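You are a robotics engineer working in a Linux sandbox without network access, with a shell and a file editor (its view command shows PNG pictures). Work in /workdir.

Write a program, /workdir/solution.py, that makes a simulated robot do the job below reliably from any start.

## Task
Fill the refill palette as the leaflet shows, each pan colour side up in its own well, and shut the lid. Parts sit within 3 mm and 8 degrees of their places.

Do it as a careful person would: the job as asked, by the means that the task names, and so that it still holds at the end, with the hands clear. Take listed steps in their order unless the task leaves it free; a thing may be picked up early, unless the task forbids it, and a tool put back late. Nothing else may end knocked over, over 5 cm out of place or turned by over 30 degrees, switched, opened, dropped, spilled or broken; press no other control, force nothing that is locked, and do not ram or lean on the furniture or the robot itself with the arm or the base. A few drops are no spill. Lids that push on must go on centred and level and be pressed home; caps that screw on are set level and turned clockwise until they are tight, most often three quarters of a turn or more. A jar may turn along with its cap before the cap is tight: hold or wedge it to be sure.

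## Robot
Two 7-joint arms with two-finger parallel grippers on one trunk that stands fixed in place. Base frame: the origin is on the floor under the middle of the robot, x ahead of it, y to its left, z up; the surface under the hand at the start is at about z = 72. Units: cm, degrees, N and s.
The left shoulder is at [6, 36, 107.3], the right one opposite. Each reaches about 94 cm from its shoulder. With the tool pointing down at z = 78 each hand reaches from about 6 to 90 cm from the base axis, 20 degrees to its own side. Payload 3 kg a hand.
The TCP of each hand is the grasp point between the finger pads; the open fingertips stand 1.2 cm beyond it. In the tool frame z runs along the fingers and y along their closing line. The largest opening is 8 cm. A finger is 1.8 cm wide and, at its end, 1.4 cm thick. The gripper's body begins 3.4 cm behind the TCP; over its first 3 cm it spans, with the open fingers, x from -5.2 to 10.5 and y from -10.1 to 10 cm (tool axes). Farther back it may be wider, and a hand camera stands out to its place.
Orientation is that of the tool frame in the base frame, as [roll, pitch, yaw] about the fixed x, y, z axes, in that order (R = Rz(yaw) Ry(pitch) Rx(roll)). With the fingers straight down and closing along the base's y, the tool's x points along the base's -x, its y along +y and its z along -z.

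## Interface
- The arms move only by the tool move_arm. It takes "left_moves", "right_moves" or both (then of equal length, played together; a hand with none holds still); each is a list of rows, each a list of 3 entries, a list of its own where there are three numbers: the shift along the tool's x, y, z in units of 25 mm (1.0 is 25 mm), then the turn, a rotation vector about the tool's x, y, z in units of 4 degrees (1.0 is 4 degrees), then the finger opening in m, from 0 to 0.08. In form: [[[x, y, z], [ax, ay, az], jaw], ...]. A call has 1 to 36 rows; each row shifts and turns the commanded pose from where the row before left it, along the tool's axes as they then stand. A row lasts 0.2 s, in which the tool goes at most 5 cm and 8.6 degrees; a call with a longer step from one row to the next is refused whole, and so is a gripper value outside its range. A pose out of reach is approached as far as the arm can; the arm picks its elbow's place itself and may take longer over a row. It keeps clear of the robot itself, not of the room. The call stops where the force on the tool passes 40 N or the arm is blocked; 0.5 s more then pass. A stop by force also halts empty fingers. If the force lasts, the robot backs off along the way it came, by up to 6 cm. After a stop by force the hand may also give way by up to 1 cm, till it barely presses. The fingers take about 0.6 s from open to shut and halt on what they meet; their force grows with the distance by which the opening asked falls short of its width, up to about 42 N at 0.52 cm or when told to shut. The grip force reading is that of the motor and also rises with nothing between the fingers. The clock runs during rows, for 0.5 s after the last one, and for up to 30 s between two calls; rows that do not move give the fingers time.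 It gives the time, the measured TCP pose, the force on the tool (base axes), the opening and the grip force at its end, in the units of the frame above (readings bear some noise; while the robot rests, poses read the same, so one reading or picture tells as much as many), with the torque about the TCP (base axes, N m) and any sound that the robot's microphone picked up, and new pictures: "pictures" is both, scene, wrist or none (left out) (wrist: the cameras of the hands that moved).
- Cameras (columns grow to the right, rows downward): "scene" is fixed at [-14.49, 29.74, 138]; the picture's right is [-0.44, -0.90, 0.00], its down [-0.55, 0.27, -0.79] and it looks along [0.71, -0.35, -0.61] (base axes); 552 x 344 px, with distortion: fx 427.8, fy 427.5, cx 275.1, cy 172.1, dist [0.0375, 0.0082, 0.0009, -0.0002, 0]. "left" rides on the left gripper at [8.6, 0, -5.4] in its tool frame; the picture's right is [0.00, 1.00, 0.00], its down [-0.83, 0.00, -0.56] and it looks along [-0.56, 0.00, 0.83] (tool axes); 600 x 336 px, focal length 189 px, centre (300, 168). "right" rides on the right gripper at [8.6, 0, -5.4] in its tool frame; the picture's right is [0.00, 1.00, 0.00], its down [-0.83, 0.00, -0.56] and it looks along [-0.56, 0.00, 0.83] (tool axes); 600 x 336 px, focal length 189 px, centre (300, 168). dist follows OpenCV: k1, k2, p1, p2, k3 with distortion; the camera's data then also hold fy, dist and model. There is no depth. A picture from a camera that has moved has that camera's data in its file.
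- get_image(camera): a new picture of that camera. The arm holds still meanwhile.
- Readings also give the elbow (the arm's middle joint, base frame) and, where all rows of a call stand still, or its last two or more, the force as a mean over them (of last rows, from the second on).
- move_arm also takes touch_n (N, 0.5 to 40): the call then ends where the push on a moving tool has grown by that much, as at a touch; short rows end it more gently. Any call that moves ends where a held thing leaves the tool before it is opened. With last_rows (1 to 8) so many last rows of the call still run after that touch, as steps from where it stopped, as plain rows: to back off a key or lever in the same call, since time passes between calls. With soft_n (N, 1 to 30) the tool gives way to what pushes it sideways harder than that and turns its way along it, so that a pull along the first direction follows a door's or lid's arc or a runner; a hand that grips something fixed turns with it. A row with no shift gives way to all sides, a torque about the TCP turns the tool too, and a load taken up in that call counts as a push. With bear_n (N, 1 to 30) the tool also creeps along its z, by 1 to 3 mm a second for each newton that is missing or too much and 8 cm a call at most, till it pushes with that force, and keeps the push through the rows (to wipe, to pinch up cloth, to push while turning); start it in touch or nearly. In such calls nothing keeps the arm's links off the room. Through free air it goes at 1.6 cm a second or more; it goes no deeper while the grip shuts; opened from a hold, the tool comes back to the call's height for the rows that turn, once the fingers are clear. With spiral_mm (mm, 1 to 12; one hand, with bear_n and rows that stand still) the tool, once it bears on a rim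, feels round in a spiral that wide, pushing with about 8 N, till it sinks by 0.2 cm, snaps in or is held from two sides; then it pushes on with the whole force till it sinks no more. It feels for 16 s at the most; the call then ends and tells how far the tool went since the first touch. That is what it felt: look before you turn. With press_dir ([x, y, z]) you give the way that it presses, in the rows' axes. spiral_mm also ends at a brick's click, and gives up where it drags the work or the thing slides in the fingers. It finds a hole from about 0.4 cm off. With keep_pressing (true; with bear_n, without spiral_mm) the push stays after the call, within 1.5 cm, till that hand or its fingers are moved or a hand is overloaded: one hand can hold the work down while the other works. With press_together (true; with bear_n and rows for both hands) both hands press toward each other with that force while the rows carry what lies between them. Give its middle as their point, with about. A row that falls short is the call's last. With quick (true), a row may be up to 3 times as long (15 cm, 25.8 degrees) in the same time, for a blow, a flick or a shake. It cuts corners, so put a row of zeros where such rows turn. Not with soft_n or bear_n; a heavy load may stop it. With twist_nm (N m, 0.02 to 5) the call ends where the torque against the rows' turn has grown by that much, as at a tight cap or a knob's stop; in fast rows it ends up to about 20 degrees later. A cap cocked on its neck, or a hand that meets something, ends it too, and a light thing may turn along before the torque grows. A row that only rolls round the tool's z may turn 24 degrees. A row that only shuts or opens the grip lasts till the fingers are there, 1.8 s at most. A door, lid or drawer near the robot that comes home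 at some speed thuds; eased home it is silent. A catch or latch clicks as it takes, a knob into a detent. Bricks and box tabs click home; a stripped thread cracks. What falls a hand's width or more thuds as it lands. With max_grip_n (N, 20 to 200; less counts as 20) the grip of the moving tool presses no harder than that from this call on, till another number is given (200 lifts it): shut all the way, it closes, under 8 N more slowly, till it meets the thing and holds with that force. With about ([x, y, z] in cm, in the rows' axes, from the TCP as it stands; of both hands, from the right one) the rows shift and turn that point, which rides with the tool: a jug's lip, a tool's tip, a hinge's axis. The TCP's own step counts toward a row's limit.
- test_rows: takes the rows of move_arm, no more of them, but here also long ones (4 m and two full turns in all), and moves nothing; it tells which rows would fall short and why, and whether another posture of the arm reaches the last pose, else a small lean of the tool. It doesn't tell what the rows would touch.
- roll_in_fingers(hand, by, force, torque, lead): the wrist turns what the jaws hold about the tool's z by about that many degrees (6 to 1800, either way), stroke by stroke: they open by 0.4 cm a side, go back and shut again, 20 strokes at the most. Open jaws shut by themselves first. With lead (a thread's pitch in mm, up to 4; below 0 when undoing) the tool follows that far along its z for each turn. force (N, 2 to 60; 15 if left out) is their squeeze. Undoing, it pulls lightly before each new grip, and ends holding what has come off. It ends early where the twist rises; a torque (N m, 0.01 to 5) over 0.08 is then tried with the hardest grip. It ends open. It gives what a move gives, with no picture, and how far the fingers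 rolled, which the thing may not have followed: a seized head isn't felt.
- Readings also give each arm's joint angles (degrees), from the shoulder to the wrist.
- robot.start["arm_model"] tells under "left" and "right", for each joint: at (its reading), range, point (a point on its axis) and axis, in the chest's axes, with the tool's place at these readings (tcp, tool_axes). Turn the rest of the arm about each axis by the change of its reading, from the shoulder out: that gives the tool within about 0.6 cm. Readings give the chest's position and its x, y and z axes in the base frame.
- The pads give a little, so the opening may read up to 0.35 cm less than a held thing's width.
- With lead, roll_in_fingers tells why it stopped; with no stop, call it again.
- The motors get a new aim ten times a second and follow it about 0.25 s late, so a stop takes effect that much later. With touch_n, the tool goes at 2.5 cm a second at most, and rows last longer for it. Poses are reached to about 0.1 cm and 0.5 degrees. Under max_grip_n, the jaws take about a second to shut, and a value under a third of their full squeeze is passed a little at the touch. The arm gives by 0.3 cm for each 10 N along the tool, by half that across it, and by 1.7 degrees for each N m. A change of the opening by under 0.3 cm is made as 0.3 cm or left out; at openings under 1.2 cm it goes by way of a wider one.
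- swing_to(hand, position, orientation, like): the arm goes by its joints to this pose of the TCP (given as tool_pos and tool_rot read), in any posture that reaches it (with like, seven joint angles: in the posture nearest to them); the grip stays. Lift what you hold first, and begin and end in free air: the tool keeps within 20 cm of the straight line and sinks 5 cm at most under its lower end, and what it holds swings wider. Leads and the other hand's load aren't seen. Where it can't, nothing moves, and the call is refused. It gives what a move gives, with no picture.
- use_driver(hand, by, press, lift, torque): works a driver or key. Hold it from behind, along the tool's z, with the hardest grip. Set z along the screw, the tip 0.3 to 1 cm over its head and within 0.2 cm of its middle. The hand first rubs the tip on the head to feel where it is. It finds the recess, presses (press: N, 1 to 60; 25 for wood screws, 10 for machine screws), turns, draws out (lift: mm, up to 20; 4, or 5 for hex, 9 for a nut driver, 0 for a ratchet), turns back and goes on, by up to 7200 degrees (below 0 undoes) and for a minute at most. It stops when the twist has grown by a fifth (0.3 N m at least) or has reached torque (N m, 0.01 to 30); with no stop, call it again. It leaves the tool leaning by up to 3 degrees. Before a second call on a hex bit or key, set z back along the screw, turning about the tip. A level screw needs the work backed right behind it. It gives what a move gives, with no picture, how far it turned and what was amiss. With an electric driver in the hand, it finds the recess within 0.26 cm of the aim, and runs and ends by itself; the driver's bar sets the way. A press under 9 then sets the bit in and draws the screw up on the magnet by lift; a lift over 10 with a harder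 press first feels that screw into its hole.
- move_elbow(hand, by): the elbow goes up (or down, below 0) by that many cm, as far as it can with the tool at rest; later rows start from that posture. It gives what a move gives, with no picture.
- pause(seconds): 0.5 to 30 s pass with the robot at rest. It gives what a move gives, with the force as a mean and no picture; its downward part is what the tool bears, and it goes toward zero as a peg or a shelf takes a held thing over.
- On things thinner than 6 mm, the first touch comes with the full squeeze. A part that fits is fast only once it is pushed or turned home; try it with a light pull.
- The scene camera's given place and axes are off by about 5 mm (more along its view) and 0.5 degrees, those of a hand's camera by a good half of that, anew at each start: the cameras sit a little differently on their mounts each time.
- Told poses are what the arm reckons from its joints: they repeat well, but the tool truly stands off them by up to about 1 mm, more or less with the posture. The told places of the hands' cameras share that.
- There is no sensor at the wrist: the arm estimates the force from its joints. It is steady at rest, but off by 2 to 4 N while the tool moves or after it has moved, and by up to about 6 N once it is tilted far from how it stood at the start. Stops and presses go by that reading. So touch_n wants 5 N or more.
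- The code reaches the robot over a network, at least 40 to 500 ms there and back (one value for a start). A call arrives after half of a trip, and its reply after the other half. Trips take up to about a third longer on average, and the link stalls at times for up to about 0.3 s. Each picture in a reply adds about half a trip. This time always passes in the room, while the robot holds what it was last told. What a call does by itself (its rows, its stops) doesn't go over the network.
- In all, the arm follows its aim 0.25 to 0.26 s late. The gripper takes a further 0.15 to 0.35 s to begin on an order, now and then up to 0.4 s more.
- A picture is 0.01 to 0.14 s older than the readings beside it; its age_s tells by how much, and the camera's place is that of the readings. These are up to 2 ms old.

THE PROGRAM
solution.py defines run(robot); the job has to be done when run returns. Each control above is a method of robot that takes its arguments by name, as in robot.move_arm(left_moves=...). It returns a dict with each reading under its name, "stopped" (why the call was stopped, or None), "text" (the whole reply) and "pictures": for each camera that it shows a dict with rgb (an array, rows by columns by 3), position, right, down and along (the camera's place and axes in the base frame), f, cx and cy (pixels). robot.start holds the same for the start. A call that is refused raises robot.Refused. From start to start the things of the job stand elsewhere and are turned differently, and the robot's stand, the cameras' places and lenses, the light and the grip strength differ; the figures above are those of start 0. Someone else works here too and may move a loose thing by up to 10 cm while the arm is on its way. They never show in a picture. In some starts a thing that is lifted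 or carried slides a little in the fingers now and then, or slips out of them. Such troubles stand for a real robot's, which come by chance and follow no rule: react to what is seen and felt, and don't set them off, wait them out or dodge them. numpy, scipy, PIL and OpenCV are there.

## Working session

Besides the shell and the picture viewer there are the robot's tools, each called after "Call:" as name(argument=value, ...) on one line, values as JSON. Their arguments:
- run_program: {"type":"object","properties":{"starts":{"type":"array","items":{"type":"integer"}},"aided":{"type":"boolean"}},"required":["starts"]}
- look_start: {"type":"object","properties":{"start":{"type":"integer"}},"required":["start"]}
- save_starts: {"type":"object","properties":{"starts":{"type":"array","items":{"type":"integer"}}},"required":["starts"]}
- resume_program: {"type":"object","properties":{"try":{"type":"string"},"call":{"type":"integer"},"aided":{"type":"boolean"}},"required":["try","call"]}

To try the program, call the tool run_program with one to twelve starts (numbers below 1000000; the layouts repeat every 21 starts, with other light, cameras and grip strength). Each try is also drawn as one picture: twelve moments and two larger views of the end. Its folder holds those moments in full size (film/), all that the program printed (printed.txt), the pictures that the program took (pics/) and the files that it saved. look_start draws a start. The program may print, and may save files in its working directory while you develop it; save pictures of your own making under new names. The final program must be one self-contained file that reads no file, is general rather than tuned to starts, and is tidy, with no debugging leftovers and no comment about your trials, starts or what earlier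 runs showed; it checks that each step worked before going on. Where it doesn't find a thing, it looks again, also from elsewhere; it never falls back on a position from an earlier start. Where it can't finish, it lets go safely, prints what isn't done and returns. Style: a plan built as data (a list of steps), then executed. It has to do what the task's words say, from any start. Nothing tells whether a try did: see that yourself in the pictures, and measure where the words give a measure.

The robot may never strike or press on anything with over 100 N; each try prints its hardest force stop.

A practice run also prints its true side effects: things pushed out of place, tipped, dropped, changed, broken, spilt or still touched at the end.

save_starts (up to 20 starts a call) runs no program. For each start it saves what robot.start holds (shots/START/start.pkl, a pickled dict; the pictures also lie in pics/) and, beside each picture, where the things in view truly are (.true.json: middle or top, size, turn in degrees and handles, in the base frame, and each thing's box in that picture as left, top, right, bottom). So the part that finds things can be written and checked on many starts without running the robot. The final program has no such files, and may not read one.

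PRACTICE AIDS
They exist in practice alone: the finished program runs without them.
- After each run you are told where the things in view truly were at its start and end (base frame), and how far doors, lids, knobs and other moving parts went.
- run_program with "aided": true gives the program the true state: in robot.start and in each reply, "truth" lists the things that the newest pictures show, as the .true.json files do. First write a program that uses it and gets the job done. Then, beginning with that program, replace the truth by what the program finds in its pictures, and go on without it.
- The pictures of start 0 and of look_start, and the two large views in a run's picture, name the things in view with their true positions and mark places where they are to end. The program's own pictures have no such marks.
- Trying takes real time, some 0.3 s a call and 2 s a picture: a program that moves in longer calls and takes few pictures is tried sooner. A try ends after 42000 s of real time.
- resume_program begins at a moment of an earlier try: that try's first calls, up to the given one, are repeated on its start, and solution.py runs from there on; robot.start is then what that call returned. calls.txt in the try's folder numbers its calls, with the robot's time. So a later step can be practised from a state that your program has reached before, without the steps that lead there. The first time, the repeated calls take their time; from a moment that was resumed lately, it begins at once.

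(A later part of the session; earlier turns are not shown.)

```bash
cd /workdir && cat src/p1.py src/p5.py
```

```text
"""Fill the refill palette and shut its lid.

Units are cm and degrees. A "spot" is (x, y, z, yaw) of a thing. The palette's
own frame has its origin in the middle of the tray and +y toward the hinge.
"""
import copy
from collections import Counter
from dataclasses import dataclass, replace
from functools import partial
from itertools import product

import cv2
import numpy as np
from scipy import ndimage
from scipy.optimize import least_squares, linear_sum_assignment
from scipy.sparse import csr_matrix
from scipy.sparse.csgraph import dijkstra
from scipy.spatial import ConvexHull, cKDTree
from scipy.spatial.transform import Rotation, Slerp

# ------------------------------------------------------------------ the things

TABLE = 72.0
FLOOR = TABLE + 0.65                   # floor of the wells
DECK = TABLE + 1.15                    # top of the tray
TRAY = np.array([12.8, 7.6])           # half sizes of the tray
TRAY_COLOUR = np.array([192.0, 171.0, 150.0])
STICK_COLOUR = (55, 52, 49)
TIN_COLOUR = np.array([150.0, 148.0, 142.0])    # a pan's underside, where it does not glint
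TABLE_SHADE = 0.75                     # brightness of the table against the tray
LID_LENGTH, LID_DEPTH, LID_TAB = 15.2, 0.9, 0.9
PUSH_RADIUS = 13.8                     # from the hinge to where the fingertips push the lid
FINGERTIPS = np.array([0.9, 1.42])     # half sizes of the shut fingertips
LEAFLET_WIDTH, LEAFLET_LENGTH, LEAFLET_LEAN = 42.0, 30.0, 30.0


@dataclass(frozen=True)
class Shape:
    name: str
    half: tuple       # half length and half width
    face: tuple       # the same for its plain face
    height: float
    period: float     # the turn after which it looks the same; 0 for any
    chip: float       # half size of the colour chip in its well


SQUARE = Shape("square", (1.3, 1.3), (1.18, 1.18), 1.0, 90.0, 0.52)
ROUND = Shape("round", (1.8, 1.8), (1.68, 1.68), 1.0, 0.0, 0.72)
STICK = Shape("stick", (4.2, 0.45), (2.9, 0.45), 0.9, 180.0, 0.0)


@dataclass(frozen=True)
class Well:
    name: str
    shape: Shape
    place: tuple
    colour: tuple


def row_of_wells(shape, pitch, y, colours):
    middle = (len(colours) - 1) / 2
    return [Well(name, shape, ((i - middle) * pitch, y), colour)
            for i, (name, colour) in enumerate(colours.items())]


# The leaflet's layout, in the leaflet's order of work.
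WELLS = (
    row_of_wells(SQUARE, 4.1, 5.2, {
        "white pan": (225, 217, 206), "yellow pan": (224, 200, 66), "orange pan": (215, 115, 55),
        "red pan": (180, 57, 58), "pink pan": (210, 134, 158), "brown pan": (91, 63, 52)})
    + row_of_wells(SQUARE, 4.1, 1.2, {
        "green pan": (75, 139, 61), "teal pan": (59, 169, 165), "blue pan": (56, 75, 164),
        "purple pan": (121, 66, 140), "grey pan": (139, 137, 134), "black pan": (51, 49, 46)})
    + row_of_wells(STICK, 11.6, -6.2, {"first applicator": STICK_COLOUR, "second applicator": STICK_COLOUR})
    + row_of_wells(ROUND, 5.8, -3.0, {
        "highlighter": (231, 214, 175), "rose blush": (210, 90, 123),
        "peach blush": (227, 138, 87), "bronzer": (140, 84, 55)}))
CHIPPED = [well for well in WELLS if well.shape.chip]

# -------------------------------------------------------------------- geometry

ORIGIN, LEVEL = np.zeros(3), np.eye(3)


def turned(axis, degrees):
    """Rotation matrices about 'x', 'y' or 'z', for any array of angles."""
    angle = np.radians(degrees)
    i = "xyz".index(axis)
    j, k = (i + 1) % 3, (i + 2) % 3
    matrix = np.zeros(np.shape(angle) + (3, 3))
    matrix[..., i, i] = 1
    matrix[..., j, j] = matrix[..., k, k] = np.cos(angle)
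    matrix[..., k, j] = np.sin(angle)
    matrix[..., j, k] = -np.sin(angle)
    return matrix


def wrap(angle, period=360.0):
    """The angle's equivalent nearest to zero; a period of 0 makes all angles alike."""
    return (angle + period / 2) % period - period / 2 if period else angle * 0.0


def bearing(vectors):
    return np.degrees(np.arctan2(vectors[..., 1], vectors[..., 0]))


def unit(vectors):
    return vectors / np.maximum(np.linalg.norm(vectors, axis=-1, keepdims=True), 1e-9)


def to_world(spot, local):
    """Points given in a spot's frame, with or without a height, in the base frame."""
    local = np.asarray(local, float)
    return local @ turned("z", spot[3]).T[:local.shape[-1]] + spot[:3]


def to_local(spot, points):
    return (np.asarray(points)[..., :3] - spot[:3]) @ turned("z", spot[3])


def spot_in(spot, place, z):
    """The spot at a place of another spot's frame, at height z."""
    return np.array([*to_world(spot, place)[:2], z, spot[3]])


def at_height(spot, z):
    return np.array([spot[0], spot[1], z, spot[3]])


def apart(a, b):
    return float(np.hypot(a[0] - b[0], a[1] - b[1]))


def apart_all(points, spot):
    return np.linalg.norm(points[:, :2] - spot[:2], axis=1)


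def outline(half, circular=False):
    """Points and outward normals along an outline, in four runs of equal length."""
    quarter = np.linspace(-1, 1, 12)
    if circular:
        angle = np.radians((np.arange(4)[:, None] * 90 + quarter * 41.25).ravel())
        normals = np.c_[np.cos(angle), np.sin(angle)]
        return normals * half[0], normals
    normals = np.repeat([[1.0, 0], [0, 1], [-1, 0], [0, -1]], len(quarter), axis=0)
    along = normals[:, ::-1] * [-1, 1] * np.tile(quarter, 4)[:, None]
    return normals * half + along * (np.array(half) - 0.15), normals


@dataclass
class Box:
    middle: np.ndarray
    axes: np.ndarray
    half: np.ndarray

    @classmethod
    def spanning(cls, origin, axes, low, high):
        low, high = np.array(low, float), np.array(high, float)
        return cls(origin + axes @ (low + high) / 2, axes, (high - low) / 2)

    @classmethod
    def standing(cls, spot, half):
        """From the table up to the spot's height."""
        return cls.spanning(spot[:3], turned("z", spot[3]), (-half[0], -half[1], TABLE - spot[2]), (*half, 0))

    def distance(self, points):
        beyond = np.abs((points - self.middle) @ self.axes) - self.half
        return np.linalg.norm(np.maximum(beyond, 0), axis=-1) + np.minimum(beyond.max(-1), 0)

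    def corners(self):
        signs = np.array([(x, y, z) for x in (-1, 1) for y in (-1, 1) for z in (-1, 1)])
        return self.middle + (signs * self.half) @ self.axes.T


def part_box(well, spot):
    return Box.standing(spot, well.shape.half)


def lid_frame(palette, angle):
    """The hinge's middle, and axes along the hinge, from the lid's free edge to the hinge and out of its top."""
    return to_world(at_height(palette, DECK), (0, TRAY[1])), turned("z", palette[3]) @ turned("x", -angle)


def lid_box(palette, angle):
    return Box.spanning(*lid_frame(palette, angle), (-TRAY[0], -LID_LENGTH, 0), (TRAY[0], 0, LID_DEPTH))


def lid_boxes(palette, angle):
    """The pane, the four bars of its frame and the tab."""
    frame, x, y, z = lid_frame(palette, angle), TRAY[0], -LID_LENGTH, LID_DEPTH
    return [Box.spanning(*frame, low, high) for low, high in (
        ((-x, y, z - 0.25), (x, 0, z)), ((-x, y, 0), (x, y + 0.4, z)), ((-x, -0.4, 0), (x, 0, z)),
        ((-x, y, 0), (0.4 - x, 0, z)), ((x - 0.4, y, 0), (x, 0, z)), ((-1.7, y - LID_TAB, 0.3), (1.7, y, z)))]


def tab_lane(palette):
    """The strip of table over which the fingers come in under the tab of the lowered lid."""
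    return Box.standing(spot_in(palette, (0, -TRAY[1] - 5.5), DECK), (1.0, 5.5))


def lid_pushes(palette, angles, heading, slant=0.0):
    """Poses at which shut fingertips lead the lid through these angles.

    They point down, but under the angle `slant` they lean along with the lid, so that they reach in under its tab.
    """
    side = np.sign(angles[0] - angles[-1])    # 1 from behind the lid, -1 from before it
    rim, lean = LID_LENGTH + LID_TAB, np.maximum(slant - angles, 0)
    reach = np.interp(angles + lean, (5, 35), (rim - 0.4, PUSH_RADIUS))    # the catch is pressed at the very edge
    radii = np.c_[np.linspace(reach, rim, 24).T, np.tile((LID_LENGTH, rim), (len(angles), 1))]
    depths = np.r_[np.full(24, LID_DEPTH), 0, 0.3]
    cos, sin = np.cos(np.radians(angles + lean))[:, None], np.sin(np.radians(angles + lean))[:, None]
    back, up = depths * sin - radii * cos, radii * sin + depths * cos
    tip = up[:, :1]
    if side < 0:
        tip = np.minimum(tip, up[:, -2:-1])
        tip += (up[:, -1:] - 0.65 - tip) * np.interp(angles, (8, 30), (1, 0))[:, None]    # clear of the tray's edge
    finger = np.abs(turned("z", heading - palette[3])[1, :2]) @ FINGERTIPS
    y = side * (np.where(up >= tip, side * back, -np.inf).max(1) + finger)
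    tcps = (turned("x", lean) @ np.c_[0 * y, y, tip + 1.2][..., None])[..., 0] + (0, TRAY[1], 0)
    return np.c_[to_world(at_height(palette, DECK), tcps), np.full(len(y), heading),
                 lean * np.sign(wrap(heading - palette[3]))]


def leaflet_axes(yaw):
    """Along the foot, up the sheet and out of its printed side."""
    return turned("z", yaw) @ turned("x", 90 - LEAFLET_LEAN)


def leaflet_box(foot, thickness):
    return Box.spanning(foot[:3], leaflet_axes(foot[3]),
                        (-LEAFLET_WIDTH / 2, 0, -thickness), (LEAFLET_WIDTH / 2, LEAFLET_LENGTH, 0))
# ------------------------------------------------------------------- the hands

SHORE = 5.0    # how far the table is taken to go on beyond the things on it
GUARD = 8.0    # the push, in N, at which a hand stops where it may meet something


class Trouble(Exception):
    """A step did not go as planned."""


class Slipped(Trouble):
    """A well's part has left the fingers near a place."""

    def __init__(self, well, place):
        super().__init__("the part slipped out")
        self.well, self.place = well, place


class Hand(Arm):
    """One arm of the robot, with its gripper and its camera."""

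    def __init__(self, name, robot):
        super().__init__(name, robot.start)
        self.robot = robot
        self.mount = np.zeros(6)
        self.calibrated = False
        self.aim = AIM
        self.jaw = 8.0
        self.hold = None
        self.clicks = 0
        self.in_doubt = False   # whether things seem to stand otherwise than they were seen
        self.note(robot.start)

    def note(self, reading):
        self.reading = reading
        self.axes = Rotation.from_euler("xyz", reading[f"{self.name}_tool_rot"], degrees=True).as_matrix()
        self.width = reading[f"{self.name}_width"]
        self.clicks += "click" in (reading.get("heard") or "")
        tcp = np.array(reading[f"{self.name}_tool_pos"], float)
        outward = np.degrees(np.arctan2(*(tcp - self.shoulder)[1::-1]))
        about = 180 + outward + self.side * reading[f"{self.name}_joint angles"][6]
        heading = np.degrees(np.arctan2(self.axes[0, 1], -self.axes[1, 1]))
        self.pose = np.array([*tcp, about + wrap(heading - about), np.degrees(np.arcsin(self.axes[2, 0]))])
        if self.hold and (self.width < 0.4 or "left the tool" in (reading["stopped"] or "")):
            well, self.hold = self.hold.well, None
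            log('SLIP', well.name, self.pose, reading['stopped'], reading['time_s'])  #DBG
            raise Slipped(well, at_height(self.pose, DECK))

    def rows_through(self, poses):
        """The rows that lead through these poses; the step to the first one is parted if it is long."""
        turn = Rotation.from_matrix([self.axes, tool_axes(poses[0])])
        size = max(np.degrees((turn[0].inv() * turn[1]).magnitude()) / 8.4,
                   np.linalg.norm((poses[0] - self.pose)[:3]) / 4.9)
        shares = np.arange(int(size) + 1) / (int(size) + 1)
        tcps = np.vstack([self.pose + shares[:, None] * (poses[0] - self.pose), poses])[:, :3]
        axes = np.concatenate([Slerp((0, 1), turn)(shares).as_matrix(), tool_axes(poses)])
        shifts = np.einsum("nij,ni->nj", axes[:-1], np.diff(tcps, axis=0)) / 2.5
        turns = Rotation.from_matrix(axes[:-1].transpose(0, 2, 1) @ axes[1:]).as_rotvec(degrees=True) / 4
        return [[shift, turn, self.jaw / 100] for shift, turn in zip(shifts.tolist(), turns.tolist())]

    def play(self, poses, **options):
        """Go through poses that lie one row apart. Returns why the arm stopped, if it did."""
        stopped = None
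        for first in range(0, len(poses), 30):
            part = poses[first:first + 30]
            self.note(self.robot.move_arm(**{f"{self.name}_moves": self.rows_through(part)}, **options))
            stopped = self.reading["stopped"] or ("it fell short" if effort(self.pose, part[-1]) > 2.5 else None)
            if stopped:
                break
        log('play', self.name, len(poses), self.pose, 'err', self.pose - poses[-1], self.width, self.reading[self.name + '_wrist_force'], self.reading['stopped'], 't', self.reading['time_s'], 'sw', self.chain(np.array([self.reading[self.name + '_joint angles']]))[1][0], 'ey', self.reading[self.name + '_elbow'][1], 'twist', self.links(self.pose[None], self.axes[None]) and self.reading[self.name + '_joint angles'][6] - self.expected_roll[0], self.reading.get('heard') or '')  #DBG
        return stopped

    def straight(self, goal, step=1.0, **options):
        return self.play(np.vstack([between(self.pose, goal, step)[1:-1], goal]), **options)

    def lead(self, goal, step=1.0, **options):
        """Go straight to a pose where nothing should be in the way."""
        self.expect_free(self.straight(goal, step, **options), goal)

    def expect_free(self, stopped, goal):
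        if stopped:
            self.mishaps.append(goal)
            self.in_doubt = True
            raise Trouble(f"the {self.name} hand was stopped: {stopped}")

    def back_out(self, trail):
        """Go back along a trail on which the arm was stopped, and keep off that place from now on."""
        last = np.argmin(effort(self.pose, trail))
        self.bumps += list(trail[last:last + 3])
        back = trail[max(last - 8, 0):max(last, 1)][::-1]
        self.play(np.vstack([between(self.pose, back[0], 1.0)[1:], back]), touch_n=2 * GUARD)

    def settle(self, goal, tolerance):
        """Take out what friction in the joints has left over."""
        for _ in range(3):
            if effort(self.pose, goal) < tolerance:
                break
            self.lead(goal, touch_n=GUARD)

    def travel(self, goal, boxes, inland=None):
        """Go to a pose around the boxes, slowly where they are near; a part is carried where `inland` is over 0."""
        ends = np.array([self.pose, goal])
        load = self.hold.move.grip.load(self.hold.well.shape) if self.hold else ()
        least = min(self.check(ends, [], self.width)[1].min() - 2, 0)
        bumps = [bump for bump in self.bumps if effort(ends, bump).min() > 4]
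        shore = min(inland(ends).min() - 1.5, -SHORE) if self.hold else None

        def room(poses):
            clear = inland(poses) - shore if self.hold else np.full(len(poses), np.inf)
            for bump in bumps:
                clear = np.minimum(clear, effort(poses, bump) - 2.5)
            over = clear > -3
            if over.any():
                clear[over] = np.minimum(clear[over], self.check(poses[over], boxes, self.width, load, least)[0])
            return clear

        way = find_way(room, self.pose, goal, self.hold is not None)
        if way is None:
            self.mishaps.append(goal)
            raise Trouble(f"the {self.name} hand finds no way")
        log('way', np.array(way).round(1).tolist(), 'ends', room(ends))  #DBG
        trail, poses = [self.pose], []
        for a, b in zip([self.pose] + way, way):
            fine = between(a, b, 0.2)
            pace = np.clip(1.5 * ndimage.minimum_filter1d(room(fine), 41), 1.0, 3.0 if self.hold else 4.2)
            rows = np.maximum(effort(a, b) / pace, np.abs(b - a)[3:].sum() / 7.5)
            clock = np.r_[0, np.cumsum(rows[1:] / (len(fine) - 1))] if len(fine) > 1 else np.zeros(1)
            shares = np.interp(np.linspace(0, clock[-1], int(clock[-1]) + 2), clock, np.linspace(0, 1, len(fine)))
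            poses += [a + share * (b - a) for share in shares[1:]] + [b]
        while poses:
            count = self.mind_elbow(poses)
            stopped = self.play(np.array(poses[:count]))
            trail, poses = trail + poses[:count], poses[count:]
            if stopped:
                self.back_out(np.array(trail))
            self.expect_free(stopped, goal)
        self.settle(goal, 0.5)
        if effort(self.pose, goal) > 1.0:
            self.mishaps.append(goal)
            raise Trouble(f"the {self.name} hand fell short")

    def mind_elbow(self, poses):
        """Set the elbow so that it stays where it belongs along these rows. Returns for how many it will."""
        now = np.array(self.reading[f"{self.name}_joint angles"], float)
        postures, poses = now[None], np.vstack([self.pose, poses])
        strains = self.elbow_strain(postures, poses)
        if strains.max() > 1:
            postures = np.vstack([now, self.swivelled(now, np.linspace(-0.9, 0.9, 7) * SWIVEL)])
            strains = self.elbow_strain(postures, poses)
        lasting = np.cumprod(strains <= 1, axis=1).sum(1)
        best = np.argmax(lasting - np.minimum(strains.max(1), 3) / 4)
        if best:
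            log('elbow', self.chain(postures)[1].round(1), lasting, strains.max(1), best, postures[best] - now)  #DBG
            self.swing_elbow(postures[0], postures[best])
        return max(lasting[best], 4)

    def swing_elbow(self, now, wanted):
        """Change the posture with the tool at rest; a wide swing lets the tool dip, so near the table it is parted."""
        first, last = self.chain(np.array([now, wanted]))[1]
        parts = int(np.abs(wanted - now).max() / 16) + 1 if self.pose[2] < TABLE + 7 else 1
        place = {"position": self.reading[f"{self.name}_tool_pos"],
                 "orientation": self.reading[f"{self.name}_tool_rot"]}
        for posture in self.swivelled(now, np.linspace(first, last, parts + 1)[1:]):
            before = self.pose  #DBG
            self.note(self.robot.swing_to(hand=self.name, like=posture.tolist(), **place))
            log('swung', parts, self.pose - before, self.reading[self.name + '_joint angles'] - posture, self.reading['stopped'], self.reading['time_s'])  #DBG
            self.expect_free(self.reading["stopped"], self.pose)

    def set_jaws(self, opening, shift=ORIGIN):
        """Open or shut the fingers and wait for them; 0 grips gently. Meanwhile the hand shifts, in its own axes."""
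        self.jaw = opening
        for first in (shift, ORIGIN, ORIGIN):
            before = self.width
            rows = [[np.divide(step, 2.5).tolist(), [0, 0, 0], opening / 100] for step in [first] + [ORIGIN] * 3]
            self.note(self.robot.move_arm(**{f"{self.name}_moves": rows}, max_grip_n=20))
            log('jaws', opening, self.width, self.reading[self.name + '_grasp_force'], self.reading['stopped'], self.pose)  #DBG
            gripping = opening == 0 and self.reading[f"{self.name}_grasp_force"] > 14
            if gripping or abs(self.width - opening) < 0.15 or abs(self.width - before) < 0.03:
                break

    def look(self, spare=0.0):
        """A new view; `spare` uncovers that much more between the fingers."""
        picture = self.robot.get_image(camera=self.name)["pictures"][self.name]
        return View(picture, self.width + spare, self.mount)

    def from_world(self, spot):
        """A level thing's spot relative to the hand."""
        return np.r_[(spot[:3] - self.pose[:3]) @ self.axes, spot[3] - self.pose[3]]

    def to_world(self, held):
        return np.r_[self.pose[:3] + self.axes @ held[:3], held[3] + self.pose[3]]

    def sight_held(self):
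        """Measure how far along the fingers a part has come to sit. Returns the view, less that part."""
        view, shape = self.look(1.2), self.hold.well.shape
        seen = fit_part(view, shape, self.to_world(self.hold.spot), 0.7, 0.0)
        if seen is not None:
            slide = self.from_world(seen) - self.hold.spot
            log('held now', self.from_world(seen), slide)  #DBG
            if slide[0] > 0.15:    # a part that has sunk in the fingers seems to have come toward the camera
                self.hold.spot[2] += slide[0] * (self.hold.spot[2] - CAMERA[2]) / CAMERA[0]
            elif slide[0] < 0:
                self.hold.spot[:3] += slide[:3] / 2
        part = self.to_world(self.hold.spot)
        return view.without([Box.spanning(part[:3], turned("z", part[3]),
                                          (*-np.array(shape.half), -shape.height), (*shape.half, 0))])

    def feel_into_well(self, pose):
        """Lower the held part to a pose; where it lands on the well's rim, try again a little to each side.

        Returns whether it went all the way down at once.
        """
        rim, shape = -np.inf, self.hold.well.shape
        for x, y in FEELING:
            aim = pose + np.r_[turned("z", pose[3]) @ (x + (AIM if shape is STICK else self.aim), y, 0), 0, 0]
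            self.lead(raised(aim, 0.8), touch_n=GUARD)
            self.settle(raised(aim, 0.8), 0.08)
            self.straight(raised(aim, -0.15), 0.14, touch_n=6)
            log('down', self.pose - aim, (x, y), self.aim)  #DBG
            if self.pose[2] < max(aim[2] + PROUD[shape], rim - 0.42):
                if shape is not STICK:    # which may also get down by pivoting in the fingers
                    self.aim = np.clip(self.aim + np.sign(x) * 0.06, AIM - 0.13, AIM + 0.13)
                return np.isinf(rim)
            rim = max(rim, self.pose[2])
            self.straight(raised(self.pose, 0.4))
        raise Trouble("it does not go into its well")

    def let_go(self, opening, ease, aside=0.0):
        """Ease off, so that the fingers do not spring down as they open, and rise."""
        self.hold = None
        self.set_jaws(opening, ease * self.axes[2] + (0, aside, 0))
        clear = raised(self.pose)
        for _ in range(3):
            if not self.straight(clear):
                break


def looking(target, headings, tilt, distance):
    """Poses whose camera has the target at that distance, in the free part of its picture."""
    poses = np.array([(0, 0, 0, heading, tilt) for heading in headings], float)
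    poses[:, :3] = target[:3] - tool_axes(poses) @ (CAMERA + distance * unit(CAMERA_AXES @ [0, -0.15, 1]))
    return poses
```

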